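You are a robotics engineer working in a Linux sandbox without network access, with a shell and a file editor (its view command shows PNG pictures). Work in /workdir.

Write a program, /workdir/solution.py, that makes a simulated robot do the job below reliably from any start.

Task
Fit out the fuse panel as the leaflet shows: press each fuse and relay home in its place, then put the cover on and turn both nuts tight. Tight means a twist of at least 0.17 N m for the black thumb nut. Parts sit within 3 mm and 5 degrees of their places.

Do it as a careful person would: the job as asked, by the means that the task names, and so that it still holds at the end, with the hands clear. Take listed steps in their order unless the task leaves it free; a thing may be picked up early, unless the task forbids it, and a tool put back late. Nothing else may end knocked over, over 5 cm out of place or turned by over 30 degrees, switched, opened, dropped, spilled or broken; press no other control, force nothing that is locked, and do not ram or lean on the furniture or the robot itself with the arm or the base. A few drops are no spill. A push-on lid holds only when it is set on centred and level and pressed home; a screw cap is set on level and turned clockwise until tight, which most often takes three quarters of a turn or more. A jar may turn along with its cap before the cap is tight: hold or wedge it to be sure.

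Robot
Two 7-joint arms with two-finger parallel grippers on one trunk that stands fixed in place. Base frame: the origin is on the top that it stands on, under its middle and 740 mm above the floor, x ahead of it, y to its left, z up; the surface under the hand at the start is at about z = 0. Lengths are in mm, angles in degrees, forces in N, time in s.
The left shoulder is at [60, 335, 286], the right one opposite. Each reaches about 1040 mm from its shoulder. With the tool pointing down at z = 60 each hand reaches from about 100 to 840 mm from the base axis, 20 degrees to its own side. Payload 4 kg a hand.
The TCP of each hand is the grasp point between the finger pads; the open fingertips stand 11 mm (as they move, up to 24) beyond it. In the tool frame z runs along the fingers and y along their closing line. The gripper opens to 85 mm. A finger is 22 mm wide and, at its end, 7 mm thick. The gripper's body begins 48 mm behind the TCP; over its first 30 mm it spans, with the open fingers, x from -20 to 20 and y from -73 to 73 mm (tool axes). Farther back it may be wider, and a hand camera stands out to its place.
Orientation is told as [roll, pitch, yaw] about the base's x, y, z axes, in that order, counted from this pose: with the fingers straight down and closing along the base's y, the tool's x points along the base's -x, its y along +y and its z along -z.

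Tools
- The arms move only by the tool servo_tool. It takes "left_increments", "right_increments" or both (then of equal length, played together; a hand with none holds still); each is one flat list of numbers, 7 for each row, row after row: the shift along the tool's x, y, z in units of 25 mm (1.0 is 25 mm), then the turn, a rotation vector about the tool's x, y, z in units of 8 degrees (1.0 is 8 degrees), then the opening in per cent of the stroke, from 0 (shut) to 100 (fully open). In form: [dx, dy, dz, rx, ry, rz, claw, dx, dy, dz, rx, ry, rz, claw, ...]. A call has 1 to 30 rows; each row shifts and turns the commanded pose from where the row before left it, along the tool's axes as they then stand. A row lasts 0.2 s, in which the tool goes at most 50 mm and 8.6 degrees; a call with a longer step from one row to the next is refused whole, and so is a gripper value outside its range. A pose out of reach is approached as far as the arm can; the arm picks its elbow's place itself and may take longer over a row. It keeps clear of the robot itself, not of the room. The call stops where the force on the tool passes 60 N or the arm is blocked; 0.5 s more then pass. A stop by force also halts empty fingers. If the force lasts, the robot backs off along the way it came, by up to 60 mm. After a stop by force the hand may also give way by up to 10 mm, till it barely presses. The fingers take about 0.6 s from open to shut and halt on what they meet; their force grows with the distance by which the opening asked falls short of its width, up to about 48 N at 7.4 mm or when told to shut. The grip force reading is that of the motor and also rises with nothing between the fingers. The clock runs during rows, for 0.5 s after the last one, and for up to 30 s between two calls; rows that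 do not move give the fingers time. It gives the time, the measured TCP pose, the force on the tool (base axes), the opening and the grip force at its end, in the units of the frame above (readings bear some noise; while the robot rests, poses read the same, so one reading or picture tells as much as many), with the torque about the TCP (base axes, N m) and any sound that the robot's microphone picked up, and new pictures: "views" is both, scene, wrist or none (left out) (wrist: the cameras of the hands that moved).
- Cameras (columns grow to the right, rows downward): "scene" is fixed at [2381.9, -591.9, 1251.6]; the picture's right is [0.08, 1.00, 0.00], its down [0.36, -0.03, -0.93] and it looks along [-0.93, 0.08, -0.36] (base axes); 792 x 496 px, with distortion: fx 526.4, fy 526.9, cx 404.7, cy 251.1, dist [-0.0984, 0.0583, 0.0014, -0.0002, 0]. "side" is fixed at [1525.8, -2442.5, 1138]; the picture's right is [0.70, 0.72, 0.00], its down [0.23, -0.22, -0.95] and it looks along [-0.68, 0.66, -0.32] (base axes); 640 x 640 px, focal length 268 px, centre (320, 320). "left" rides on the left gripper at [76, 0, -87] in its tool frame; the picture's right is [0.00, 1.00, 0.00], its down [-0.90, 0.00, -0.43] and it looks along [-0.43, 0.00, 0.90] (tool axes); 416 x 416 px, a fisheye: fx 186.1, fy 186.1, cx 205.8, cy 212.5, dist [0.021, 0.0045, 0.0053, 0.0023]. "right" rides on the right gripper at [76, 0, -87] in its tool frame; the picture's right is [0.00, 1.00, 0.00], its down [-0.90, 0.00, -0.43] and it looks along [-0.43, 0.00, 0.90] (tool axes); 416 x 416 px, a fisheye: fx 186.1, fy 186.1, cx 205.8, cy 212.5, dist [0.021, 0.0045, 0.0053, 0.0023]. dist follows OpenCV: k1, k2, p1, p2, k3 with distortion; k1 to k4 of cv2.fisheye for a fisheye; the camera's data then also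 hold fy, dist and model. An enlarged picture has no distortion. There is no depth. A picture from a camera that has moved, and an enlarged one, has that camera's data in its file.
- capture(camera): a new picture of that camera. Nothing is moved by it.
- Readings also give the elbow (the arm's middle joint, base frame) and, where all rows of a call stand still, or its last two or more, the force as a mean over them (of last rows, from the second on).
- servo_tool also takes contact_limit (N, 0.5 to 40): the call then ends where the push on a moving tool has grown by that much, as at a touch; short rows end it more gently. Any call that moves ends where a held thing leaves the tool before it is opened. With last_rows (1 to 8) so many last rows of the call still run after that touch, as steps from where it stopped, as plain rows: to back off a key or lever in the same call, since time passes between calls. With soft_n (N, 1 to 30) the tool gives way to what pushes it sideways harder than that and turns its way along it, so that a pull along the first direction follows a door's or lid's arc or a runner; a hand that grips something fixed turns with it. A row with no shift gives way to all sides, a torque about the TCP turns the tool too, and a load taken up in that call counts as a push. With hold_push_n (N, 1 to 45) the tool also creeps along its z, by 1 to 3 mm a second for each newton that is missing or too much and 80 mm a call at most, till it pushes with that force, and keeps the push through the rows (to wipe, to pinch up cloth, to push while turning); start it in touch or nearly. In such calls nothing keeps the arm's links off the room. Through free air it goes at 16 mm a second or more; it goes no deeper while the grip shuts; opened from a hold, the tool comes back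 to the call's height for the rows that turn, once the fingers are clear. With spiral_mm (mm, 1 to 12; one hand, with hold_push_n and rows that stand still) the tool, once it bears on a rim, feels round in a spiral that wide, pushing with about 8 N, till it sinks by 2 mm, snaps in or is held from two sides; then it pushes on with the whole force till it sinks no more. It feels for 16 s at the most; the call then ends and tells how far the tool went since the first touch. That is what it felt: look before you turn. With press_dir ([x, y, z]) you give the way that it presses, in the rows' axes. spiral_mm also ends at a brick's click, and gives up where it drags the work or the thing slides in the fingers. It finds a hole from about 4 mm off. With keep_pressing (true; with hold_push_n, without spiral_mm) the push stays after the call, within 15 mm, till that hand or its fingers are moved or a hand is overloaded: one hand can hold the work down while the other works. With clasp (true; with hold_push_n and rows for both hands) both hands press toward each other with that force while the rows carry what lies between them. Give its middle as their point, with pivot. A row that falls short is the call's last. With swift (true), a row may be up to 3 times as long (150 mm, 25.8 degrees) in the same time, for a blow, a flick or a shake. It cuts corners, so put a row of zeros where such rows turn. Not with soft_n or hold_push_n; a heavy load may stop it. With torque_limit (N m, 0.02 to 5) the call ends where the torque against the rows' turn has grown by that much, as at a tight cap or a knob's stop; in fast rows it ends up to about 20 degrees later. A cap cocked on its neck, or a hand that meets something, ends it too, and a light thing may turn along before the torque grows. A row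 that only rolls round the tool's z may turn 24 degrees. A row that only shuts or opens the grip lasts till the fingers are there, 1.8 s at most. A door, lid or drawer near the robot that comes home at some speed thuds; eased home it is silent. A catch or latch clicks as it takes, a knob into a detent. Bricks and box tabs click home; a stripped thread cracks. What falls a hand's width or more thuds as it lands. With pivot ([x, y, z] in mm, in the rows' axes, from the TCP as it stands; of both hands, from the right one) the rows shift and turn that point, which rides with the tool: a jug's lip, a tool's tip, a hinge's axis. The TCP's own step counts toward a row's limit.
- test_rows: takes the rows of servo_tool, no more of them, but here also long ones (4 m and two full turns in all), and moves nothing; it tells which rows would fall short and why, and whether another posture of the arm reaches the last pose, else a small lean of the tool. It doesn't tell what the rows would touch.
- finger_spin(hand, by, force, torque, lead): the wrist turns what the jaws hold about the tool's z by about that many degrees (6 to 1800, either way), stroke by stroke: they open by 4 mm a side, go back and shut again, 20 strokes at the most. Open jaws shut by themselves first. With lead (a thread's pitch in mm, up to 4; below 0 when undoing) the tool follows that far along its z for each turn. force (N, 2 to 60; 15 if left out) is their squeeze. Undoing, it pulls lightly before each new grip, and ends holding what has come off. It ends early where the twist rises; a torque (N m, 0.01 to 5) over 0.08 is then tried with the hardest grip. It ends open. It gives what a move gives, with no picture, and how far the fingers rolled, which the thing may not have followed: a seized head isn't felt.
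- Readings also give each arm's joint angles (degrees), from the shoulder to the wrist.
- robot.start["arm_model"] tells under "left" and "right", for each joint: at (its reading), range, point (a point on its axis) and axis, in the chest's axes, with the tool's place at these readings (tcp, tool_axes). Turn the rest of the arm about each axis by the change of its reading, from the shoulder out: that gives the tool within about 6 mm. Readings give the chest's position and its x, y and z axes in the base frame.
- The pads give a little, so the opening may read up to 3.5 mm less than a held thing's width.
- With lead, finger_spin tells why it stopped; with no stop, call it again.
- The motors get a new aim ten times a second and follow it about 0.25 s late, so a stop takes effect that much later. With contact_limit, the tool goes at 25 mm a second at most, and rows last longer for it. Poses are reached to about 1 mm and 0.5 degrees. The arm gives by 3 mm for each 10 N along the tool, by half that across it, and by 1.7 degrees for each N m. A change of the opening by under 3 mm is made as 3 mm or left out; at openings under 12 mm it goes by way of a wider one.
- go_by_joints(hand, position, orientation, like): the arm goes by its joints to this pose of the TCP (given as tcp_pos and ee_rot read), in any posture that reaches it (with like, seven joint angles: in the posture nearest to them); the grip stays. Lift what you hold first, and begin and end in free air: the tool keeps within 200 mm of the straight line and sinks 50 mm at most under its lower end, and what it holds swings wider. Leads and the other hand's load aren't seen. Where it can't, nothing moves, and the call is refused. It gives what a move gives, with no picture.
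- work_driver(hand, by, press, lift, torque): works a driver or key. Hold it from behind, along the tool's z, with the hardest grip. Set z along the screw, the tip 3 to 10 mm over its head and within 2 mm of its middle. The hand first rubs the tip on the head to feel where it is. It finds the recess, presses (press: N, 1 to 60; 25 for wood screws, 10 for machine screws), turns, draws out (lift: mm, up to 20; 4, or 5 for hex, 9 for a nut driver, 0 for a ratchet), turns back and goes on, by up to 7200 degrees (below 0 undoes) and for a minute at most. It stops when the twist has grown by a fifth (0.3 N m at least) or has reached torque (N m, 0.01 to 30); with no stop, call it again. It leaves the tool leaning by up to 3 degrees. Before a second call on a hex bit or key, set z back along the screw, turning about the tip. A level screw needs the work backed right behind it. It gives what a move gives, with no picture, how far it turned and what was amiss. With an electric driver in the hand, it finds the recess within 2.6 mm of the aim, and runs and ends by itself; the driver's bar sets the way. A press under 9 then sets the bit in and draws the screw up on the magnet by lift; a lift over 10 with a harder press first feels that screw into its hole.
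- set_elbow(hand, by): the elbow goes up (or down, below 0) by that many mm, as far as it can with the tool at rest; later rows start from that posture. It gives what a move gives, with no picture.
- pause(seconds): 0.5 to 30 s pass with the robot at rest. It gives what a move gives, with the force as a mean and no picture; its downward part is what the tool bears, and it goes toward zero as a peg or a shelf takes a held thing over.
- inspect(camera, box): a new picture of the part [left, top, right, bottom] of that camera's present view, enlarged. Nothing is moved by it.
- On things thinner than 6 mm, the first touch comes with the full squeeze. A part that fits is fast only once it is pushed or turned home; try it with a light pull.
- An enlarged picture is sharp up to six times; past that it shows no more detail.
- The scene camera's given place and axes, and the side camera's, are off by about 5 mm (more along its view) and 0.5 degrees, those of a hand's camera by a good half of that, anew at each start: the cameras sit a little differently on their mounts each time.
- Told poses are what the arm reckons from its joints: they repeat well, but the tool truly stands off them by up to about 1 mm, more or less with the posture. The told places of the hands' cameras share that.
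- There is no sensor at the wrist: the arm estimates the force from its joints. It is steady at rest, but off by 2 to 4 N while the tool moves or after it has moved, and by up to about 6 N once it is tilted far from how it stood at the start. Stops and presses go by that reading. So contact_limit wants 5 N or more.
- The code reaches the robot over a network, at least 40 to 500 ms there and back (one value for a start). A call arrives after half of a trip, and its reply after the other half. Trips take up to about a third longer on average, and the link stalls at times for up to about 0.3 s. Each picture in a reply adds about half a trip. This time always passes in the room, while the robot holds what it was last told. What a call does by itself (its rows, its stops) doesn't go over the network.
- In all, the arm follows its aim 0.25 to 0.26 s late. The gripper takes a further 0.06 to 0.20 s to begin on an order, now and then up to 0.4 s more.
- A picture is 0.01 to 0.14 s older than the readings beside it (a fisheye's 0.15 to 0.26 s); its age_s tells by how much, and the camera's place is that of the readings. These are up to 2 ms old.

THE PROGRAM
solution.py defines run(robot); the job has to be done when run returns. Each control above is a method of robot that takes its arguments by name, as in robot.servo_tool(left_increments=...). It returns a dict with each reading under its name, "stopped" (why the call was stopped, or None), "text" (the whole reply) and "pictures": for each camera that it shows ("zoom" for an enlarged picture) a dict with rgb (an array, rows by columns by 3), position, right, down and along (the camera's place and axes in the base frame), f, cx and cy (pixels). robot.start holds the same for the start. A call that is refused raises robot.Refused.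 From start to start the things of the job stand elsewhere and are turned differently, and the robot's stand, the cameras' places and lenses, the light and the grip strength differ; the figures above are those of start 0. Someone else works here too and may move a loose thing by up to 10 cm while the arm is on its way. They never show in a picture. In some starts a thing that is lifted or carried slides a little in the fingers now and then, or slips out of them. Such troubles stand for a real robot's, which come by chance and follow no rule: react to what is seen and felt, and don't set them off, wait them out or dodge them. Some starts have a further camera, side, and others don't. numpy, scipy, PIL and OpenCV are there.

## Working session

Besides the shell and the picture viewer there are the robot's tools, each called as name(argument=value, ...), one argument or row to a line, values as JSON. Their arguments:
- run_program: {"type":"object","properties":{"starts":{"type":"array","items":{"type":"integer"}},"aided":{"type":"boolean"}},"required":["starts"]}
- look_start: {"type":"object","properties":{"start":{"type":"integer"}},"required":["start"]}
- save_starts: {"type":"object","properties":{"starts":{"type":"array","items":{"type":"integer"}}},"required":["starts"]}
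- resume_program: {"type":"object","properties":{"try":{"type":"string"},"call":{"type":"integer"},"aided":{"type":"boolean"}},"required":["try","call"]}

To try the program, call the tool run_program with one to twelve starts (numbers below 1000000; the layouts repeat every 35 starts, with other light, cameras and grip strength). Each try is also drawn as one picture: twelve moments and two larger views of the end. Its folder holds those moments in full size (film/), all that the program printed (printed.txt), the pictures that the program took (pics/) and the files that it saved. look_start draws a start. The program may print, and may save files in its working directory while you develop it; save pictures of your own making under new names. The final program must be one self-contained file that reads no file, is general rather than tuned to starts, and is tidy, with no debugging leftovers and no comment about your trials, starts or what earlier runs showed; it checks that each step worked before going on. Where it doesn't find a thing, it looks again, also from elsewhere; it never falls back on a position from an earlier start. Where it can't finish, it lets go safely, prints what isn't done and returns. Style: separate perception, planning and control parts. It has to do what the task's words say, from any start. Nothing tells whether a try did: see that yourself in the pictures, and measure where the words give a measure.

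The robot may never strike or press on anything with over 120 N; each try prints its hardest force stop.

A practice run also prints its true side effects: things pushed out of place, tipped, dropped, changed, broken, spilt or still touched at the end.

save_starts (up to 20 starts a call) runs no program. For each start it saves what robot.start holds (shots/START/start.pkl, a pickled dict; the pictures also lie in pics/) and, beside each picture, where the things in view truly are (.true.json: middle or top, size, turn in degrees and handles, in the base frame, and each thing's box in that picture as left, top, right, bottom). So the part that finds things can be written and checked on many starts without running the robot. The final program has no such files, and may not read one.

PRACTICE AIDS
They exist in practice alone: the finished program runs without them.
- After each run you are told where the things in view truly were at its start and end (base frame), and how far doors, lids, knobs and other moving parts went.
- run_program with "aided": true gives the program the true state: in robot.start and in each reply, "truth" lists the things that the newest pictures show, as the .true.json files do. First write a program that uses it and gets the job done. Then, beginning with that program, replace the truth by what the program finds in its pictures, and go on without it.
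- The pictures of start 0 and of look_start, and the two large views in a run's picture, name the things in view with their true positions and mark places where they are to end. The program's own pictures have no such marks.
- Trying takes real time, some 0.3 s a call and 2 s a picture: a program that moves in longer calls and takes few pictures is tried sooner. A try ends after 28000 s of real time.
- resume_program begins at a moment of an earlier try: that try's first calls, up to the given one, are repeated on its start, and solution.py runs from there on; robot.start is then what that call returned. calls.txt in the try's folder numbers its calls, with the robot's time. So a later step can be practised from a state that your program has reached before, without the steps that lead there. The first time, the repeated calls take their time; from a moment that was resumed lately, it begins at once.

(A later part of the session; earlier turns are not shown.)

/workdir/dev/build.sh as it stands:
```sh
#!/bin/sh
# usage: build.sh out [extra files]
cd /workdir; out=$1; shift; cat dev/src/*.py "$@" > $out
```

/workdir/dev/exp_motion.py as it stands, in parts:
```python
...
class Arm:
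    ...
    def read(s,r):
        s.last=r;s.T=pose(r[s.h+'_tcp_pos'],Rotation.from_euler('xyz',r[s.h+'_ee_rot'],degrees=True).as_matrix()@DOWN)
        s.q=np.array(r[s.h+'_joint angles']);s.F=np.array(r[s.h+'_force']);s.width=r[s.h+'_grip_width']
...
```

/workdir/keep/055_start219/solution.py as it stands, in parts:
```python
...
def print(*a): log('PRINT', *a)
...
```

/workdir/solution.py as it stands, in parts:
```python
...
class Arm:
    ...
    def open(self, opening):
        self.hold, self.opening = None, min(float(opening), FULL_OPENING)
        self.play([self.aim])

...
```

```bash
cd /workdir/dev/src; tail -n +331 f_job.py
```

```text
            arm = self.pick(self.find(kind, passed_over), fitters)
            if not arm:
                continue
            if arm.hold.upright and arm in fitters:
                return arm
            if arm.hold.passable and self.other(arm) in fitters:
                if self.hand_over(arm, seat):
                    return self.other(arm)
                if arm in fitters:
                    fitters = [arm]
            self.set_down(arm)
        raise Setback(f"no good hold on the {kind.name}")

    # ---- Fitting

    def descents(self, hold, seat):
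        """The tool's paths from above the seat into it; best first."""
        tools = seatings(hold, seat, self.scene.fixed()) @ inverse(hold.T)
        twists = [tools @ pose(R=turn(Z, angle)) for angle in (-70, 70) if hold.kind.form is NUT]
        return np.stack([shifted(tools, HOVER * Z), tools, *twists], 1)

    def offer(self, arm, seat):
        """Hold the thing just over its seat, as this hand's camera sees both. Returns the seat as seen."""
        hold, form = arm.hold, arm.hold.kind.form
        paths = self.descents(hold, seat)
        seat = paths[self.travel(arm, paths), 1] @ hold.T
        if form.socket:
            view = arm.look(place(seat, form.socket.corners).mean(0), 30)
            seen, score = refine(form.socket, None, seat, [view], [1.5, 1.5, 0.05, 0.05, 0.05, 0.1])
            if score > SURE:
                seat = shifted(seat, (seen - seat)[:3, 3])
        self.check_hold(arm, [1.5, 0.3, 1.5, 0.5, 1, 0.5])
        arm.settle(shifted(seat, (form.stroke + 4) * Z) @ inverse(hold.T), place(hold.boxes[-1], [X + Z, Z - X]))
        return seat

    def note_done(self, arm, kind, seat):
        """Note that a thing is fast in its seat, and lift the hand off it."""
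        self.scene.seated.append(Thing(kind, seat))
        self.pending = None
        if arm.hold:
            arm.open(arm.hold.width + (20 if kind.form is COVER else 5))
        arm.move(shifted(arm.T, HOVER * Z))

    def plug_in(self, arm, seat):
        """Press the held fuse or relay into its seat. It is home when it snaps in."""
        hold, form = arm.hold, arm.hold.kind.form
        for _ in range(2):
            seat = self.offer(arm, seat)
            arm.feel(-(form.stroke + 12) * Z, 10)
            if arm.proud(seat) > form.stroke - 2.5:
                arm.feel_round(4, 12)
            if arm.proud(seat) < form.stroke - 1:
                arm.press(15 if form is FLASHER else 36)  # pushed hard, a round can would tilt between the pads
            if arm.snapped:
                return self.note_done(arm, hold.kind, seat)
            if arm.proud(seat) < form.stroke - 3:
                self.pending = partial(self.press_home, arm, hold, seat)
                arm.open(hold.width + 5)
                return arm.move(shifted(arm.T, HOVER * Z))
            arm.feel(HOVER * Z, 40, 5)
        raise Setback(f"the {hold.kind.name} did not go into its seat")

    def press_home(self, arm, hold, seat):
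        """Press on the head of a part in its seat with the shut fingers. If it jams, draw it out again."""
        form, grip = hold.kind.form, seat @ inverse(hold.T)
        on_head = pose(seat[:3, 3] + (bulk(form.boxes[0])[2] + fingertip(0)) * Z, upright(grip[:3, :3]))
        self.use(arm).open(0)
        self.travel(arm, [[shifted(on_head, HOVER / 2 * Z), on_head]])
        arm.settle(shifted(on_head, (form.stroke + 4) * Z), fingertip(0) * Z)
        if not arm.feel(-(form.stroke + 12) * Z, 8) and (arm.T - on_head)[2, 3] < -4:
            self.pending = None
            raise Setback(f"the {hold.kind.name} has fallen from its seat")
        if arm.press(50, rocking=3) or (arm.T - on_head)[2, 3] < 1.5:
            return self.note_done(arm, hold.kind, seat)
        grip = shifted(grip, (arm.T - on_head)[2, 3] * Z)
        arm.move(shifted(grip, HOVER * Z))
        arm.open(hold.width + 7)
        arm.feel(-HOVER * Z, 8, step=4)
        arm.shut(hold, hold.width - 3.5, hold.width + 1.5)
        if arm.feel(HOVER * Z, 40, 5):
            arm.open(hold.width + 5)
        else:
            self.pending = None
        raise Setback(f"the {hold.kind.name} jammed in its seat")

    def put_cover(self, arm, seat):
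        """Lower the cover with its ears over the studs."""
        for _ in range(3):
            seat = self.offer(arm, seat)
            arm.feel(-(COVER.stroke + 14) * Z, 8)
            if arm.proud(seat) > 2.5:
                arm.feel_round(3, 12)
                arm.feel(-(COVER.stroke + 12) * Z, 12)
            if arm.proud(seat) < 2.5:
                return self.note_done(arm, arm.hold.kind, seat)
            arm.feel(HOVER * Z, 40, 5)
        raise Setback("the cover did not go over the studs")

    def put_nut(self, arm, seat):
        """Slip the held nut over the tip of its stud."""
        for _ in range(3):
            stud = self.offer(arm, seat)
            arm.feel(-(NUT.stroke + 6) * Z, 6)
            if arm.proud(stud) > THREAD + 1.5:
                arm.feel_round(3, 8)
            self.check_hold(arm, [1, 0.3, 3, 0.5, 3, 0.5], SURE)
            if -3 < arm.proud(stud) - THREAD < 2:
                self.pending = partial(self.tighten, arm, arm.hold.kind, pose(stud[:3, 3], upright(arm.T[:3, :3])))
                return arm.open(arm.width + 8)
            arm.feel(HOVER * Z, 40, 5)
        raise Setback("the thumb nut did not go over its stud")

    def tighten(self, arm, kind, seat):
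        """Turn the nut on the stud in strokes so short that the fingers clear the cover, until it is tight."""
        def measure():
            view = arm.look(seat[:3, 3], 26)
            seen, score = refine(NUT.shape, "black", shifted(seat, 2 * Z), [view], [0.2, 0.2, 3, 0.5, 0.5, 0.1])
            return (seen - seat)[2, 3] if score > SURE else None

        grip = seat @ pose((BITE - fingertip(NUT.pinches[0].width)) * Z, turn(Z, -STROKE / 2))
        firm, in_doubt = 0, False
        if apart(arm.T, grip)[0] > 20:
            self.use(arm).open(NUT.pinches[0].width + 10)
            self.travel(arm, [[shifted(grip, HOVER * Z), grip, grip @ pose(R=turn(Z, STROKE))]])
            in_doubt = measure() is None
        for stroke in range(int(2 * THREAD / PITCH * 360 / STROKE)):
            arm.settle(grip, fingertip(0) * Z, tolerance=0.8)
            if firm == 2:
                break
            arm.call(arm.robot.finger_spin, hand=arm.side, by=STROKE, torque=TORQUE, lead=PITCH)
            arm.aim = arm.T
            if "nothing" in arm.text:
                if in_doubt and not stroke:
                    self.pending = None
                raise Setback("the jaws got no hold of a thumb nut on the stud")
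            firm = firm + 1 if "rose to the torque" in arm.text else 0
        if firm < 2 or (measure() or 0) > 2.5:
            raise Setback("the thumb nut did not come tight")
        self.note_done(arm, kind, seat)

    # ---- The whole job

    def recover(self):
        """Get both hands free and clear after a setback, and see what has changed under them."""
        trouble = [arm.T[:3, 3] for arm in self.arms if arm.T[2, 3] < 250]
        for arm in sorted(self.arms, key=lambda arm: bool(arm.hold)):
            arm.aim = arm.T
            if arm.hold and self.upsets < 3:
                self.set_down(arm)
            elif arm.hold or self.upsets == 1 and arm.T[2, 3] < 170:
                if arm.hold:
                    arm.feel(-arm.T[2, 3] * Z, 8, step=4)
                arm.open(arm.width + 6)
                arm.feel(-HOVER * arm.T[:3, 2], 30, 5)
        if trouble and self.surveys:
            with suppress(Setback):
                self.look_round(trouble[-1])

    def persist(self, step):
        """Try a step again after each setback, but not for ever. Returns whether it worked."""
        for _ in range(ATTEMPTS):
            try:
                if self.upsets:
                    self.recover()
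                self.upsets = 0
                step()
                return True
            except Setback as setback:
                self.upsets += 1
                print(f"Setback: {setback}.")
        return False

    def make_room(self, space):
        """Move away the loose nuts that lie in or near a space."""
        self.look_round(self.scene.panel[:3, 3])
        for tries in range(ATTEMPTS):
            nuts = [nut for nut in self.scene.loose(LEAFLET[-1]) if clearance(nut.boxes[None], space, 20)[0] < 20]
            if nuts and (nut := self.examine(nuts[0], tries)) and (arm := self.pick(nut, self.arms)):
                self.set_down(arm)

    def fit(self, kind, seat):
        """Put a thing of the kind in its seat."""
        def step():
            if not self.pending and self.scene.wanted(kind) == wanted:
                put(self.fetch(kind, seat, passed_over), seat)
            if self.pending:
                self.pending()

        put = {COVER: self.put_cover, NUT: self.put_nut}.get(kind.form, self.plug_in)
        wanted, passed_over, self.pending = self.scene.wanted(kind), [], self.put_off.get(seat.tobytes())
        if kind.form is COVER:
            self.persist(partial(self.make_room, seat @ COVER.boxes))
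        self.persist(step)
        self.put_off[seat.tobytes()] = self.pending

    def prepare(self):
        for arm in self.arms:
            arm.move(at_height(arm.T, 345))
        for arm in self.arms:
            self.calibrate(arm)
        self.find_leaflet()
        self.survey()

    def work(self):
        """Fit the relays and fuses, then the cover, then the nuts; what fails gets a second turn within its stage."""
        for stage in (PLUGS, [COVER], [NUT]):
            kinds = [kind for kind in LEAFLET if kind.form in stage]
            for kind in 2 * kinds:
                for seat in self.scene.vacant(kind):
                    self.fit(kind, seat)
            if any(map(self.scene.wanted, kinds)):
                return

    def withdraw(self):
        for arm in self.arms:
            self.park(arm)


def run(robot):
    job = Job(robot)
    if job.persist(job.prepare):
        job.work()
    job.persist(job.withdraw)
    missing = [f"{count} x {kind.name}" for kind in LEAFLET if (count := job.scene.wanted(kind))]
    print("Not done: " + ", ".join(missing) if missing else "The panel is fitted out, covered and screwed tight.")
```

```bash
cd /workdir; sleep 570; cat tmp/m1.txt tmp/m2.txt | cut -c1-200
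```

```text
100 26s OK S................d.d.d.
101 39s OK S...S..........d..g.d..d.
102 29s OK S..............d..d..d.
103 34s OK S...........d...d..d...
104 22s OK S................d...
105 30s OK S...........d.....d...
106 45s OK S....d.d...........dd...
107 23s OK S..........d..d....d.d..
108 26s OK S................dd...
109 36s OK S.....d...d...d...d..d...
110 37s OK S.d..........d.....d..d.
111 42s OK S......d...d...d.d...dd..d.
112 36s OK S.............d.g..d...
113 27s OK S........d........d..d.
114 28s OK S...............d.d...
115 23s OK S................d...
116 55s OK S.........d....d...d...
200 27s OK S....d........d....d..d.
201 43s OK S.............d...d..d.
202 29s OK S.........d.......d.d.d.
203 44s OK S...S..........d..g.d..d.
204 31s OK S................d..d.
205 46s OK S............d..g..d...
206 25s OK S................d..d.
207 31s OK S...........d.d....d...
208 45s OK S........g........dd...
209 24s OK S............d....d.d..
210 22s OK S................d...
211 33s OK S.....d......d...d..d...
212 30s OK S.d..........d.....d..d.
213 34s OK S......d......d.d...dd..d.
214 51s OK S....g.........d.g..d...
215 37s OK S........d........d..d.
```

```bash
cd /workdir; sleep 575
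```

```text
(no output)
```

```bash
cd /workdir; sleep 575
```

```text
(no output)
```

```bash
cd /workdir; sleep 400; cat tmp/m1.txt tmp/m2.txt | wc -l; cat tmp/m1.txt tmp/m2.txt | grep -v -E '^[0-9]+ [0-9]+s OK [S.dg]+$' | cut -c1-420
```

```text
105
120 30s OK S............short:l[650. -86. 130.]note_done/putshort:l[650. -86. 130.]note_done/putshort:l[650. -86. 130.]note_done/put<the left arm fell short by 60 mm and 0 degrees.>!short:l[650. -86. 130.]recover/g...dd...
128 24s OK S............short:l[650. -86. 130.]note_done/putshort:l[650. -86. 130.]note_done/putshort:l[650. -86. 130.]note_done/put<the left arm fell short by 60 mm and 0 degrees.>!short:l[650. -86. 130.]recover/g...d.d..
144 53s OK S.d..........d.short:l[650. -85. 130.]note_done/putshort:l[650. -85. 130.]note_done/putshort:l[650. -85. 130.]note_done/put<the left arm fell short by 60 mm and 0 degrees.>!short:l[650. -85. 130.]recover/g...d..d.
246 48s OK S.d..........d.short:l[650. -85. 130.]note_done/putshort:l[650. -85. 130.]note_done/putshort:l[650. -85. 130.]note_done/put<the left arm fell short by 60 mm and 0 degrees.>!short:l[650. -85. 130.]recover/g...d..d.
```

```bash
cd /workdir; pkill -f mock.py; dev/build.sh solution.py; awk 'length>120' solution.py | wc -l; python -m pyflakes solution.py 2>&1 | head; grep -n -i -E 'truth|pickle|open\(["'"'"']|imwrite|debug|trial|start [0-9]' solution.py | head; python - <<'E'
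import ast,re,collections
s=open('solution.py').read();t=ast.parse(s)
names=set()
for n in ast.walk(t):
    if isinstance(n,(ast.FunctionDef,ast.ClassDef)): names.add(n.name)
    elif isinstance(n,ast.Name) and isinstance(n.ctx,ast.Store): names.add(n.id)
    elif isinstance(n,ast.Attribute) and isinstance(n.ctx,ast.Store): names.add(n.attr)
    elif isinstance(n,ast.arg): names.add(n.arg)
    elif isinstance(n,ast.alias): names.add((n.asname or n.name).split('.')[0])
c=collections.Counter(re.findall(r'\w+',s))
print([n for n in names if c[n]<2])
E
cp solution.py keep/solution_057.py
```

```text
0
python3.13: No module named pyflakes
['run']
```

run_program(
  starts=[224,225,226,228,229,231,234,235,236,238,240,241],
)

```text
start 224: the program ran to its end; ended at 3136 s after 1435 calls; force stops 0; side effects: none; picture: runs/057_start224/film.png
truly, at the start (base frame, mm): panel cover middle [823.0, 144.0, 34.0], turned 159.0 degrees; yellow blade fuse middle [531.0, -242.0, 4.0], turned 79.0 degrees; yellow blade fuse middle [384.0, -218.0, 4.0], turned -111.0 degrees; yellow blade fuse middle [465.0, 59.0, 6.0], turned 90.0 degrees; yellow blade fuse middle [484.0, -133.0, 7.0], turned -90.0 degrees; green blade fuse middle [361.0, 91.0, 4.0], turned 135.0 degrees; green blade fuse middle [252.0, 135.0, 4.0], turned 14.0 degrees; green blade fuse middle [442.0, -10.0, 7.0], turned 180.0 degrees; orange blade fuse middle [470.0, 132.0, 4.0], turned 166.0 degrees; orange blade fuse middle [201.0, 112.0, 4.0], turned -93.0 degrees; red blade fuse middle [255.0, -197.0, 4.0], turned -129.0 degrees; blue blade fuse middle [220.0, -83.0, 4.0], turned 153.0 degrees; blue blade fuse middle [615.0, 107.0, 4.0], turned -154.0 degrees; brown relay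 middle [607.0, 56.0, 16.0], turned 88.0 degrees; white relay middle [166.0, 11.0, 14.0], turned -120.0 degrees; black relay middle [358.0, -289.0, 14.0], turned 165.0 degrees
truly, at the end (base frame, mm): panel cover middle [581.0, -38.0, 48.0], turned 0.0 degrees; yellow blade fuse middle [538.0, -86.0, 29.0], turned 180.0 degrees; yellow blade fuse middle [594.0, -86.0, 29.0], turned 180.0 degrees; yellow blade fuse middle [622.0, -40.0, 29.0], turned -180.0 degrees; yellow blade fuse middle [510.0, -40.0, 29.0], turned 0.0 degrees; green blade fuse middle [650.0, -40.0, 28.0], turned -180.0 degrees; green blade fuse middle [510.0, -86.0, 29.0], turned 180.0 degrees; green blade fuse middle [566.0, -40.0, 29.0], turned -180.0 degrees; orange blade fuse middle [650.0, -86.0, 28.0], turned -180.0 degrees; orange blade fuse middle [594.0, -40.0, 28.0], turned 180.0 degrees; red blade fuse middle [566.0, -86.0, 28.0], turned -180.0 degrees; blue blade fuse middle [538.0, -40.0, 29.0], turned 180.0 degrees; blue blade fuse middle [622.0, -86.0, 29.0], turned -180.0 degrees; brown relay middle [514.0, 12.0, 32.0], turned 0.0 degrees; white relay middle [558.0, 12.0, 32.0], turned 0.0 degrees; black relay middle [602.0, 12.0, 32.0], turned 1.0 degrees
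The panel is fitted out, covered and screwed tight.

start 225: the program ran to its end; ended at 3219 s after 1488 calls; force stops 0; side effects: none; picture: runs/057_start225/film.png
truly, at the start (base frame, mm): panel cover middle [900.0, -49.0, 34.0], turned 169.0 degrees; yellow blade fuse middle [476.0, 45.0, 4.0], turned 168.0 degrees; yellow blade fuse middle [364.0, 64.0, 4.0], turned 78.0 degrees; yellow blade fuse middle [202.0, -203.0, 4.0], turned -37.0 degrees; yellow blade fuse middle [429.0, 52.0, 4.0], turned 37.0 degrees; green blade fuse middle [517.0, -182.0, 7.0], turned -90.0 degrees; green blade fuse middle [536.0, 4.0, 7.0], turned 90.0 degrees; green blade fuse middle [304.0, 49.0, 4.0], turned 17.0 degrees; orange blade fuse middle [219.0, 86.0, 4.0], turned -109.0 degrees; orange blade fuse middle [260.0, -213.0, 4.0], turned 105.0 degrees; red blade fuse middle [263.0, -59.0, 4.0], turned 1.0 degrees; blue blade fuse middle [415.0, -235.0, 4.0], turned -127.0 degrees; blue blade fuse middle [645.0, 72.0, 4.0], turned -164.0 degrees; brown relay middle [482.0, -289.0, 14.0], turned -115.0 degrees; white relay middle [125.0, -36.0, 14.0], turned -76.0 degrees; black relay middle [339.0, -299.0, 14.0], turned 173.0 degrees
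truly, at the end (base frame, mm): panel cover middle [531.0, -88.0, 48.0], turned 0.0 degrees; yellow blade fuse middle [572.0, -90.0, 28.0], turned 0.0 degrees; yellow blade fuse middle [544.0, -136.0, 29.0], turned 0.0 degrees; yellow blade fuse middle [488.0, -136.0, 28.0], turned 180.0 degrees; yellow blade fuse middle [460.0, -90.0, 29.0], turned 0.0 degrees; green blade fuse middle [516.0, -90.0, 28.0], turned 180.0 degrees; green blade fuse middle [460.0, -136.0, 28.0], turned -180.0 degrees; green blade fuse middle [600.0, -90.0, 28.0], turned -180.0 degrees; orange blade fuse middle [600.0, -136.0, 28.0], turned -180.0 degrees; orange blade fuse middle [544.0, -90.0, 29.0], turned -180.0 degrees; red blade fuse middle [516.0, -136.0, 29.0], turned -180.0 degrees; blue blade fuse middle [488.0, -90.0, 29.0], turned 180.0 degrees; blue blade fuse middle [572.0, -136.0, 28.0], turned -180.0 degrees; brown relay middle [464.0, -38.0, 32.0], turned -1.0 degrees; white relay middle [508.0, -38.0, 32.0], turned 0.0 degrees; black relay middle [552.0, -38.0, 32.0], turned 0.0 degrees
Setback: the yellow fuse slipped from the left hand.
Setback: the yellow fuse slipped from the left hand.
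The panel is fitted out, covered and screwed tight.

start 226: the program ran to its end; ended at 2941 s after 1358 calls; force stops 0; side effects: none; picture: runs/057_start226/film.png
truly, at the start (base frame, mm): panel cover middle [957.0, -55.0, 34.0], turned 136.0 degrees; yellow blade fuse middle [228.0, -276.0, 4.0], turned -101.0 degrees; yellow blade fuse middle [178.0, 58.0, 4.0], turned 117.0 degrees; yellow blade fuse middle [323.0, 165.0, 4.0], turned -138.0 degrees; yellow blade fuse middle [539.0, 118.0, 4.0], turned -73.0 degrees; green blade fuse middle [476.0, 111.0, 4.0], turned -49.0 degrees; green blade fuse middle [155.0, -121.0, 4.0], turned -44.0 degrees; green blade fuse middle [261.0, 117.0, 4.0], turned 31.0 degrees; orange blade fuse middle [573.0, -174.0, 4.0], turned 89.0 degrees; orange blade fuse middle [492.0, -251.0, 4.0], turned -77.0 degrees; red blade fuse middle [492.0, -137.0, 6.0], turned -90.0 degrees; blue blade fuse middle [614.0, 58.0, 6.0], turned 108.0 degrees; blue blade fuse middle [499.0, -188.0, 4.0], turned -172.0 degrees; brown relay middle [398.0, 136.0, 14.0], turned 161.0 degrees; white relay middle [186.0, -27.0, 14.0], turned 56.0 degrees; black relay middle [270.0, -186.0, 14.0], turned -121.0 degrees
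truly, at the end (base frame, mm): panel cover middle [581.0, -38.0, 48.0], turned 0.0 degrees; yellow blade fuse middle [594.0, -86.0, 29.0], turned -180.0 degrees; yellow blade fuse middle [622.0, -40.0, 28.0], turned -180.0 degrees; yellow blade fuse middle [538.0, -86.0, 29.0], turned -180.0 degrees; yellow blade fuse middle [510.0, -40.0, 29.0], turned -180.0 degrees; green blade fuse middle [650.0, -40.0, 29.0], turned -180.0 degrees; green blade fuse middle [510.0, -86.0, 28.0], turned -180.0 degrees; green blade fuse middle [566.0, -40.0, 29.0], turned -180.0 degrees; orange blade fuse middle [650.0, -86.0, 29.0], turned 180.0 degrees; orange blade fuse middle [594.0, -40.0, 29.0], turned 180.0 degrees; red blade fuse middle [566.0, -86.0, 29.0], turned 180.0 degrees; blue blade fuse middle [622.0, -86.0, 29.0], turned -180.0 degrees; blue blade fuse middle [538.0, -40.0, 29.0], turned 180.0 degrees; brown relay middle [514.0, 12.0, 32.0], turned 0.0 degrees; white relay middle [558.0, 12.0, 32.0], turned 0.0 degrees; black relay middle [602.0, 12.0, 32.0], turned 0.0 degrees
The panel is fitted out, covered and screwed tight.

start 228: the program ran to its end; ended at 3743 s after 1468 calls; force stops 0; side effects: none; picture: runs/057_start228/film.png
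truly, at the start (base frame, mm): panel cover middle [947.0, 18.0, 34.0], turned -23.0 degrees; yellow blade fuse middle [189.0, 93.0, 4.0], turned 157.0 degrees; yellow blade fuse middle [464.0, 153.0, 4.0], turned 103.0 degrees; yellow blade fuse middle [193.0, 15.0, 4.0], turned -43.0 degrees; yellow blade fuse middle [435.0, -33.0, 7.0], turned 0.0 degrees; green blade fuse middle [372.0, -8.0, 4.0], turned -2.0 degrees; green blade fuse middle [322.0, -158.0, 4.0], turned 17.0 degrees; green blade fuse middle [349.0, 105.0, 4.0], turned -138.0 degrees; orange blade fuse middle [571.0, 55.0, 7.0], turned 90.0 degrees; orange blade fuse middle [530.0, -130.0, 7.0], turned -90.0 degrees; red blade fuse middle [546.0, 120.0, 4.0], turned -59.0 degrees; blue blade fuse middle [148.0, -160.0, 4.0], turned -137.0 degrees; blue blade fuse middle [186.0, -97.0, 4.0], turned 38.0 degrees; brown relay middle [447.0, -205.0, 14.0], turned -101.0 degrees; white relay middle [331.0, -243.0, 14.0], turned 167.0 degrees; black relay middle [497.0, 58.0, 16.0], turned 90.0 degrees
truly, at the end (base frame, mm): panel cover middle [581.0, -38.0, 48.0], turned 0.0 degrees; yellow blade fuse middle [510.0, -40.0, 28.0], turned 0.0 degrees; yellow blade fuse middle [538.0, -86.0, 28.0], turned -180.0 degrees; yellow blade fuse middle [594.0, -86.0, 29.0], turned -180.0 degrees; yellow blade fuse middle [622.0, -40.0, 29.0], turned 180.0 degrees; green blade fuse middle [650.0, -40.0, 29.0], turned -180.0 degrees; green blade fuse middle [566.0, -40.0, 28.0], turned 180.0 degrees; green blade fuse middle [510.0, -86.0, 29.0], turned -180.0 degrees; orange blade fuse middle [594.0, -40.0, 29.0], turned -180.0 degrees; orange blade fuse middle [650.0, -86.0, 29.0], turned -180.0 degrees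; red blade fuse middle [566.0, -86.0, 28.0], turned -180.0 degrees; blue blade fuse middle [538.0, -40.0, 28.0], turned -180.0 degrees; blue blade fuse middle [622.0, -86.0, 29.0], turned -180.0 degrees; brown relay middle [514.0, 12.0, 32.0], turned 0.0 degrees; white relay middle [558.0, 12.0, 32.0], turned 0.0 degrees; black relay middle [602.0, 12.0, 32.0], turned 0.0 degrees
The panel is fitted out, covered and screwed tight.

start 229: the program ran to its end; ended at 3018 s after 1437 calls; force stops 0; side effects: none; picture: runs/057_start229/film.png
truly, at the start (base frame, mm): panel cover middle [816.0, -49.0, 34.0], turned -98.0 degrees; yellow blade fuse middle [262.0, 115.0, 4.0], turned -43.0 degrees; yellow blade fuse middle [583.0, -221.0, 4.0], turned 139.0 degrees; yellow blade fuse middle [219.0, -78.0, 6.0], turned 180.0 degrees; yellow blade fuse middle [343.0, 129.0, 4.0], turned 90.0 degrees; green blade fuse middle [457.0, -213.0, 4.0], turned 53.0 degrees; green blade fuse middle [519.0, -199.0, 4.0], turned 8.0 degrees; green blade fuse middle [457.0, -41.0, 21.0], turned 177.0 degrees; orange blade fuse middle [461.0, 83.0, 4.0], turned 70.0 degrees; orange blade fuse middle [364.0, -205.0, 4.0], turned 76.0 degrees; red blade fuse middle [548.0, -135.0, 6.0], turned -90.0 degrees; blue blade fuse middle [637.0, 125.0, 4.0], turned -66.0 degrees; blue blade fuse middle [685.0, -170.0, 4.0], turned 0.0 degrees; brown relay middle [577.0, 117.0, 14.0], turned -130.0 degrees; white relay middle [197.0, -233.0, 14.0], turned -78.0 degrees; black relay middle [467.0, 145.0, 14.0], turned 111.0 degrees
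truly, at the end (base frame, mm): panel cover middle [581.0, -38.0, 48.0], turned 180.0 degrees; yellow blade fuse middle [622.0, -40.0, 29.0], turned -180.0 degrees; yellow blade fuse middle [538.0, -86.0, 29.0], turned 180.0 degrees; yellow blade fuse middle [510.0, -40.0, 28.0], turned 180.0 degrees; yellow blade fuse middle [594.0, -86.0, 29.0], turned -180.0 degrees; green blade fuse middle [566.0, -40.0, 29.0], turned -180.0 degrees; green blade fuse middle [650.0, -40.0, 28.0], turned 180.0 degrees; green blade fuse middle [510.0, -86.0, 28.0], turned 180.0 degrees; orange blade fuse middle [650.0, -86.0, 28.0], turned -180.0 degrees; orange blade fuse middle [594.0, -40.0, 29.0], turned 180.0 degrees; red blade fuse middle [566.0, -86.0, 28.0], turned 180.0 degrees; blue blade fuse middle [622.0, -86.0, 29.0], turned -180.0 degrees; blue blade fuse middle [538.0, -40.0, 29.0], turned 0.0 degrees; brown relay middle [514.0, 12.0, 32.0], turned 0.0 degrees; white relay middle [557.0, 12.0, 32.0], turned 0.0 degrees; black relay middle [602.0, 12.0, 32.0], turned 0.0 degrees
Setback: the thumb nut slipped from the left hand.
The panel is fitted out, covered and screwed tight.

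start 231: the program ran to its end; ended at 2925 s after 1343 calls; force stops 0; side effects: none; picture: runs/057_start231/film.png
truly, at the start (base frame, mm): panel cover middle [921.0, 152.0, 34.0], turned -78.0 degrees; yellow blade fuse middle [507.0, -164.0, 4.0], turned -89.0 degrees; yellow blade fuse middle [507.0, 115.0, 4.0], turned -151.0 degrees; yellow blade fuse middle [366.0, -269.0, 4.0], turned 29.0 degrees; yellow blade fuse middle [444.0, 73.0, 4.0], turned 139.0 degrees; green blade fuse middle [787.0, -136.0, 4.0], turned 92.0 degrees; green blade fuse middle [335.0, 104.0, 4.0], turned 177.0 degrees; green blade fuse middle [225.0, -246.0, 4.0], turned 99.0 degrees; orange blade fuse middle [176.0, -161.0, 4.0], turned 22.0 degrees; orange blade fuse middle [629.0, 52.0, 7.0], turned 90.0 degrees; red blade fuse middle [385.0, -6.0, 4.0], turned -89.0 degrees; blue blade fuse middle [603.0, 153.0, 4.0], turned 53.0 degrees; blue blade fuse middle [714.0, 22.0, 8.0], turned 0.0 degrees; brown relay middle [425.0, 150.0, 14.0], turned 54.0 degrees; white relay middle [524.0, -241.0, 14.0], turned -13.0 degrees; black relay middle [229.0, 147.0, 14.0], turned 151.0 degrees
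truly, at the end (base frame, mm): panel cover middle [581.0, -38.0, 48.0], turned 0.0 degrees; yellow blade fuse middle [622.0, -40.0, 29.0], turned 180.0 degrees; yellow blade fuse middle [594.0, -86.0, 29.0], turned -180.0 degrees; yellow blade fuse middle [538.0, -86.0, 29.0], turned 180.0 degrees; yellow blade fuse middle [510.0, -40.0, 29.0], turned -180.0 degrees; green blade fuse middle [650.0, -40.0, 29.0], turned 180.0 degrees; green blade fuse middle [566.0, -40.0, 29.0], turned 0.0 degrees; green blade fuse middle [510.0, -86.0, 28.0], turned -180.0 degrees; orange blade fuse middle [594.0, -40.0, 29.0], turned -180.0 degrees; orange blade fuse middle [650.0, -86.0, 28.0], turned -180.0 degrees; red blade fuse middle [566.0, -86.0, 29.0], turned -180.0 degrees; blue blade fuse middle [538.0, -40.0, 29.0], turned -180.0 degrees; blue blade fuse middle [622.0, -86.0, 28.0], turned 180.0 degrees; brown relay middle [514.0, 12.0, 32.0], turned 0.0 degrees; white relay middle [558.0, 12.0, 32.0], turned 0.0 degrees; black relay middle [602.0, 12.0, 32.0], turned 0.0 degrees
The panel is fitted out, covered and screwed tight.

start 234: the program ran to its end; ended at 2708 s after 1353 calls; force stops 0; side effects: none; picture: runs/057_start234/film.png
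truly, at the start (base frame, mm): panel cover middle [949.0, -6.0, 34.0], turned 29.0 degrees; yellow blade fuse middle [474.0, 7.0, 6.0], turned 90.0 degrees; yellow blade fuse middle [530.0, 7.0, 7.0], turned 90.0 degrees; yellow blade fuse middle [565.0, -256.0, 4.0], turned -94.0 degrees; yellow blade fuse middle [505.0, -236.0, 4.0], turned 16.0 degrees; green blade fuse middle [374.0, 63.0, 4.0], turned 100.0 degrees; green blade fuse middle [611.0, 68.0, 4.0], turned -149.0 degrees; green blade fuse middle [538.0, 116.0, 4.0], turned -138.0 degrees; orange blade fuse middle [274.0, -331.0, 4.0], turned -165.0 degrees; orange blade fuse middle [445.0, -69.0, 7.0], turned -180.0 degrees; red blade fuse middle [290.0, 136.0, 4.0], turned -7.0 degrees; blue blade fuse middle [471.0, -316.0, 4.0], turned -97.0 degrees; blue blade fuse middle [191.0, 39.0, 4.0], turned 96.0 degrees; brown relay middle [555.0, -185.0, 16.0], turned -97.0 degrees; white relay middle [356.0, 128.0, 14.0], turned -134.0 degrees; black relay middle [286.0, -226.0, 14.0], turned 13.0 degrees
truly, at the end (base frame, mm): panel cover middle [581.0, -88.0, 48.0], turned 180.0 degrees; yellow blade fuse middle [510.0, -90.0, 29.0], turned -180.0 degrees; yellow blade fuse middle [538.0, -136.0, 28.0], turned -180.0 degrees; yellow blade fuse middle [594.0, -136.0, 28.0], turned 180.0 degrees; yellow blade fuse middle [622.0, -90.0, 29.0], turned 0.0 degrees; green blade fuse middle [510.0, -136.0, 29.0], turned -180.0 degrees; green blade fuse middle [650.0, -90.0, 28.0], turned -180.0 degrees; green blade fuse middle [566.0, -90.0, 28.0], turned -180.0 degrees; orange blade fuse middle [650.0, -136.0, 28.0], turned -180.0 degrees; orange blade fuse middle [594.0, -90.0, 28.0], turned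 0.0 degrees; red blade fuse middle [566.0, -136.0, 28.0], turned 0.0 degrees; blue blade fuse middle [622.0, -136.0, 28.0], turned -180.0 degrees; blue blade fuse middle [538.0, -90.0, 28.0], turned 180.0 degrees; brown relay middle [514.0, -38.0, 32.0], turned 0.0 degrees; white relay middle [558.0, -38.0, 32.0], turned 1.0 degrees; black relay middle [602.0, -38.0, 32.0], turned 0.0 degrees
Setback: the left jaws shut to 0.0 mm on the white relay.
The panel is fitted out, covered and screwed tight.

start 235: the program ran to its end; ended at 3418 s after 1432 calls; force stops 0; side effects: none; picture: runs/057_start235/film.png
truly, at the start (base frame, mm): panel cover middle [872.0, -107.0, 34.0], turned -87.0 degrees; yellow blade fuse middle [77.0, -37.0, 4.0], turned -79.0 degrees; yellow blade fuse middle [500.0, -172.0, 4.0], turned -170.0 degrees; yellow blade fuse middle [99.0, -180.0, 4.0], turned 97.0 degrees; yellow blade fuse middle [452.0, 63.0, 4.0], turned -90.0 degrees; green blade fuse middle [373.0, 29.0, 8.0], turned 56.0 degrees; green blade fuse middle [80.0, 60.0, 4.0], turned 149.0 degrees; green blade fuse middle [342.0, 107.0, 4.0], turned -18.0 degrees; orange blade fuse middle [337.0, -254.0, 4.0], turned -137.0 degrees; orange blade fuse middle [321.0, -195.0, 4.0], turned -27.0 degrees; red blade fuse middle [249.0, 114.0, 4.0], turned 128.0 degrees; blue blade fuse middle [129.0, -23.0, 7.0], turned 180.0 degrees; blue blade fuse middle [399.0, -206.0, 4.0], turned 119.0 degrees; brown relay middle [180.0, 156.0, 14.0], turned 123.0 degrees; white relay middle [432.0, 118.0, 14.0], turned -21.0 degrees; black relay middle [531.0, 54.0, 17.0], turned 90.0 degrees
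truly, at the end (base frame, mm): panel cover middle [481.0, -38.0, 48.0], turned 0.0 degrees; yellow blade fuse middle [410.0, -40.0, 29.0], turned -180.0 degrees; yellow blade fuse middle [522.0, -40.0, 29.0], turned 180.0 degrees; yellow blade fuse middle [438.0, -86.0, 28.0], turned -180.0 degrees; yellow blade fuse middle [494.0, -86.0, 28.0], turned -180.0 degrees; green blade fuse middle [550.0, -40.0, 29.0], turned -180.0 degrees; green blade fuse middle [466.0, -40.0, 28.0], turned -180.0 degrees; green blade fuse middle [410.0, -86.0, 29.0], turned -180.0 degrees; orange blade fuse middle [550.0, -86.0, 29.0], turned 180.0 degrees; orange blade fuse middle [494.0, -40.0, 28.0], turned 180.0 degrees; red blade fuse middle [466.0, -86.0, 28.0], turned -180.0 degrees; blue blade fuse middle [522.0, -86.0, 29.0], turned -180.0 degrees; blue blade fuse middle [438.0, -40.0, 29.0], turned 180.0 degrees; brown relay middle [414.0, 12.0, 32.0], turned 0.0 degrees; white relay middle [457.0, 12.0, 32.0], turned 0.0 degrees; black relay middle [502.0, 12.0, 32.0], turned 0.0 degrees
Setback: the white relay is no longer where it was.
The panel is fitted out, covered and screwed tight.

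start 236: the program ran to its end; ended at 3429 s after 1416 calls; force stops 0; side effects: none; picture: runs/057_start236/film.png
truly, at the start (base frame, mm): panel cover middle [927.0, 100.0, 34.0], turned 92.0 degrees; yellow blade fuse middle [382.0, 151.0, 4.0], turned 150.0 degrees; yellow blade fuse middle [417.0, -281.0, 4.0], turned -57.0 degrees; yellow blade fuse middle [247.0, -142.0, 4.0], turned -63.0 degrees; yellow blade fuse middle [467.0, 44.0, 8.0], turned 90.0 degrees; green blade fuse middle [538.0, -131.0, 4.0], turned -87.0 degrees; green blade fuse middle [221.0, -237.0, 4.0], turned 117.0 degrees; green blade fuse middle [479.0, -154.0, 4.0], turned -63.0 degrees; orange blade fuse middle [224.0, -31.0, 7.0], turned 180.0 degrees; orange blade fuse middle [462.0, 138.0, 4.0], turned 134.0 degrees; red blade fuse middle [565.0, -223.0, 4.0], turned 109.0 degrees; blue blade fuse middle [326.0, 90.0, 4.0], turned -175.0 degrees; blue blade fuse middle [347.0, -169.0, 4.0], turned 161.0 degrees; brown relay middle [419.0, -209.0, 14.0], turned -73.0 degrees; white relay middle [523.0, 136.0, 14.0], turned -85.0 degrees; black relay middle [647.0, -179.0, 14.0], turned -60.0 degrees
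truly, at the end (base frame, mm): panel cover middle [580.0, -38.0, 48.0], turned 180.0 degrees; yellow blade fuse middle [622.0, -40.0, 29.0], turned -180.0 degrees; yellow blade fuse middle [538.0, -86.0, 29.0], turned 180.0 degrees; yellow blade fuse middle [594.0, -86.0, 28.0], turned -180.0 degrees; yellow blade fuse middle [510.0, -40.0, 29.0], turned -180.0 degrees; green blade fuse middle [650.0, -40.0, 29.0], turned 180.0 degrees; green blade fuse middle [510.0, -86.0, 29.0], turned -180.0 degrees; green blade fuse middle [566.0, -40.0, 29.0], turned 180.0 degrees; orange blade fuse middle [650.0, -86.0, 29.0], turned 0.0 degrees; orange blade fuse middle [594.0, -40.0, 28.0], turned -180.0 degrees; red blade fuse middle [566.0, -86.0, 28.0], turned 180.0 degrees; blue blade fuse middle [622.0, -86.0, 29.0], turned -180.0 degrees; blue blade fuse middle [538.0, -40.0, 28.0], turned 180.0 degrees; brown relay middle [514.0, 12.0, 32.0], turned 0.0 degrees; white relay middle [558.0, 12.0, 32.0], turned 0.0 degrees; black relay middle [601.0, 12.0, 32.0], turned 0.0 degrees
Setback: the fingers met something beside the orange fuse.
The panel is fitted out, covered and screwed tight.

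start 238: the program ran to its end; ended at 3164 s after 1447 calls; force stops 0; side effects: none; picture: runs/057_start238/film.png
truly, at the start (base frame, mm): panel cover middle [929.0, -97.0, 34.0], turned -18.0 degrees; yellow blade fuse middle [491.0, -274.0, 4.0], turned 73.0 degrees; yellow blade fuse middle [281.0, -303.0, 4.0], turned -78.0 degrees; yellow blade fuse middle [355.0, -272.0, 4.0], turned 143.0 degrees; yellow blade fuse middle [631.0, 19.0, 4.0], turned -11.0 degrees; green blade fuse middle [529.0, -213.0, 4.0], turned -118.0 degrees; green blade fuse middle [660.0, -254.0, 4.0], turned -105.0 degrees; green blade fuse middle [203.0, -275.0, 4.0], turned -85.0 degrees; orange blade fuse middle [181.0, 51.0, 4.0], turned -45.0 degrees; orange blade fuse middle [240.0, 43.0, 4.0], turned -107.0 degrees; red blade fuse middle [382.0, 59.0, 4.0], turned -62.0 degrees; blue blade fuse middle [441.0, -173.0, 8.0], turned -169.0 degrees; blue blade fuse middle [713.0, -127.0, 7.0], turned 0.0 degrees; brown relay middle [168.0, -173.0, 14.0], turned -76.0 degrees; white relay middle [433.0, -11.0, 18.0], turned -178.0 degrees; black relay middle [429.0, -256.0, 14.0], turned 147.0 degrees
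truly, at the end (base frame, mm): panel cover middle [581.0, -88.0, 48.0], turned 0.0 degrees; yellow blade fuse middle [510.0, -90.0, 28.0], turned 180.0 degrees; yellow blade fuse middle [538.0, -136.0, 29.0], turned -180.0 degrees; yellow blade fuse middle [594.0, -136.0, 29.0], turned 180.0 degrees; yellow blade fuse middle [622.0, -90.0, 28.0], turned 180.0 degrees; green blade fuse middle [566.0, -90.0, 29.0], turned 180.0 degrees; green blade fuse middle [510.0, -136.0, 29.0], turned 180.0 degrees; green blade fuse middle [650.0, -90.0, 28.0], turned -180.0 degrees; orange blade fuse middle [650.0, -136.0, 29.0], turned -180.0 degrees; orange blade fuse middle [594.0, -90.0, 28.0], turned -180.0 degrees; red blade fuse middle [566.0, -136.0, 29.0], turned 180.0 degrees; blue blade fuse middle [622.0, -136.0, 29.0], turned -180.0 degrees; blue blade fuse middle [538.0, -90.0, 29.0], turned 0.0 degrees; brown relay middle [514.0, -38.0, 32.0], turned 0.0 degrees; white relay middle [558.0, -38.0, 32.0], turned 0.0 degrees; black relay middle [602.0, -38.0, 32.0], turned 0.0 degrees
Setback: the brown relay did not go into its seat.
Setback: the left jaws shut to 0.0 mm on the orange fuse.
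The panel is fitted out, covered and screwed tight.

start 240: the program ran to its end; ended at 3061 s after 1357 calls; force stops 1, the hardest at 60 N; side effects: none; picture: runs/057_start240/film.png
truly, at the start (base frame, mm): panel cover middle [898.0, 100.0, 34.0], turned 78.0 degrees; yellow blade fuse middle [165.0, 64.0, 4.0], turned -149.0 degrees; yellow blade fuse middle [463.0, 34.0, 8.0], turned 144.0 degrees; yellow blade fuse middle [310.0, 133.0, 4.0], turned -132.0 degrees; yellow blade fuse middle [558.0, -171.0, 4.0], turned -43.0 degrees; green blade fuse middle [349.0, -259.0, 4.0], turned -41.0 degrees; green blade fuse middle [217.0, 2.0, 5.0], turned -123.0 degrees; green blade fuse middle [392.0, 132.0, 4.0], turned -110.0 degrees; orange blade fuse middle [300.0, 73.0, 4.0], turned 89.0 degrees; orange blade fuse middle [518.0, 121.0, 4.0], turned 63.0 degrees; red blade fuse middle [550.0, 66.0, 4.0], turned -92.0 degrees; blue blade fuse middle [458.0, 109.0, 4.0], turned -132.0 degrees; blue blade fuse middle [166.0, -224.0, 4.0], turned 38.0 degrees; brown relay middle [156.0, -17.0, 14.0], turned -106.0 degrees; white relay middle [436.0, -84.0, 16.0], turned -180.0 degrees; black relay middle [157.0, -84.0, 14.0], turned -125.0 degrees
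truly, at the end (base frame, mm): panel cover middle [581.0, -38.0, 48.0], turned 180.0 degrees; yellow blade fuse middle [622.0, -40.0, 28.0], turned -180.0 degrees; yellow blade fuse middle [510.0, -40.0, 29.0], turned -180.0 degrees; yellow blade fuse middle [538.0, -86.0, 29.0], turned -180.0 degrees; yellow blade fuse middle [594.0, -86.0, 29.0], turned -180.0 degrees; green blade fuse middle [650.0, -40.0, 29.0], turned 180.0 degrees; green blade fuse middle [566.0, -40.0, 29.0], turned -180.0 degrees; green blade fuse middle [510.0, -86.0, 28.0], turned -180.0 degrees; orange blade fuse middle [594.0, -40.0, 28.0], turned -180.0 degrees; orange blade fuse middle [650.0, -86.0, 28.0], turned 180.0 degrees; red blade fuse middle [566.0, -86.0, 28.0], turned 180.0 degrees; blue blade fuse middle [622.0, -86.0, 29.0], turned -180.0 degrees; blue blade fuse middle [538.0, -40.0, 28.0], turned 180.0 degrees; brown relay middle [514.0, 12.0, 32.0], turned 0.0 degrees; white relay middle [558.0, 12.0, 32.0], turned 0.0 degrees; black relay middle [601.0, 12.0, 32.0], turned 0.0 degrees
The panel is fitted out, covered and screwed tight.

start 241: the program ran to its end; ended at 2966 s after 1469 calls; force stops 1, the hardest at 60 N; side effects: none; picture: runs/057_start241/film.png
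truly, at the start (base frame, mm): panel cover middle [899.0, 38.0, 34.0], turned -163.0 degrees; yellow blade fuse middle [125.0, -117.0, 4.0], turned -55.0 degrees; yellow blade fuse middle [467.0, -12.0, 14.0], turned 98.0 degrees; yellow blade fuse middle [455.0, 18.0, 8.0], turned -122.0 degrees; yellow blade fuse middle [470.0, -71.0, 8.0], turned -156.0 degrees; green blade fuse middle [686.0, 136.0, 4.0], turned 87.0 degrees; green blade fuse middle [579.0, -128.0, 7.0], turned -90.0 degrees; green blade fuse middle [515.0, -179.0, 4.0], turned -122.0 degrees; orange blade fuse middle [158.0, -23.0, 4.0], turned -58.0 degrees; orange blade fuse middle [654.0, -174.0, 4.0], turned -91.0 degrees; red blade fuse middle [208.0, 127.0, 4.0], turned -21.0 degrees; blue blade fuse middle [570.0, 86.0, 4.0], turned -26.0 degrees; blue blade fuse middle [470.0, 165.0, 4.0], turned 82.0 degrees; brown relay middle [370.0, -185.0, 14.0], turned -83.0 degrees; white relay middle [296.0, -174.0, 14.0], turned 178.0 degrees; black relay middle [466.0, 85.0, 14.0], turned 180.0 degrees
truly, at the end (base frame, mm): panel cover middle [581.0, -38.0, 48.0], turned 0.0 degrees; yellow blade fuse middle [538.0, -86.0, 29.0], turned -180.0 degrees; yellow blade fuse middle [622.0, -40.0, 29.0], turned 0.0 degrees; yellow blade fuse middle [594.0, -86.0, 29.0], turned -180.0 degrees; yellow blade fuse middle [510.0, -40.0, 29.0], turned 180.0 degrees; green blade fuse middle [566.0, -40.0, 29.0], turned -180.0 degrees; green blade fuse middle [650.0, -40.0, 29.0], turned 180.0 degrees; green blade fuse middle [510.0, -86.0, 29.0], turned 180.0 degrees; orange blade fuse middle [594.0, -40.0, 29.0], turned -180.0 degrees; orange blade fuse middle [650.0, -86.0, 28.0], turned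 180.0 degrees; red blade fuse middle [566.0, -86.0, 28.0], turned 180.0 degrees; blue blade fuse middle [622.0, -86.0, 29.0], turned -180.0 degrees; blue blade fuse middle [538.0, -40.0, 29.0], turned -180.0 degrees; brown relay middle [514.0, 12.0, 32.0], turned 1.0 degrees; white relay middle [558.0, 12.0, 32.0], turned 0.0 degrees; black relay middle [601.0, 12.0, 32.0], turned 0.0 degrees
Setback: the yellow fuse slipped from the left hand.
The panel is fitted out, covered and screwed tight.
```

```bash
cd /workdir; ls runs/057_start224 runs/057_start224/film; ls runs/057_start224/pics | tail -6; ls runs/057_start224/pics | wc -l; tail -25 runs/057_start224/calls.txt | cut -c1-220
```

```text
runs/057_start224:
calls.txt
film
film.png
pics
printed.txt
solution.py

runs/057_start224/film:
00_0s.png
01_50s.png
02_148s.png
03_253s.png
04_500s.png
05_782s.png
06_1071s.png
07_1318s.png
08_1810s.png
09_2241s.png
10_2905s.png
11_3136s.png
984_zoom.json
984_zoom.png
989_zoom.json
989_zoom.png
999_zoom.json
999_zoom.png
606
1411 3035.9 s finger_spin
1412 3038.0 s servo_tool
1413 3044.5 s finger_spin
1414 3046.8 s servo_tool
1415 3047.8 s servo_tool
1416 3054.3 s finger_spin
1417 3056.6 s servo_tool
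1418 3057.5 s servo_tool
1419 3064.0 s finger_spin
1420 3066.3 s servo_tool
1421 3072.8 s finger_spin
1422 3074.9 s servo_tool
1423 3075.9 s servo_tool
1424 3090.5 s finger_spin
1425 3092.2 s servo_tool
1426 3098.7 s finger_spin
1427 3101.0 s servo_tool
1428 3115.3 s finger_spin
1429 3116.6 s servo_tool
1430 3128.0 s finger_spin
1431 3129.4 s servo_tool
1432 3130.6 s pause
1433 3130.8 s inspect
1434 3132.3 s servo_tool
1435 3135.8 s go_by_joints
```

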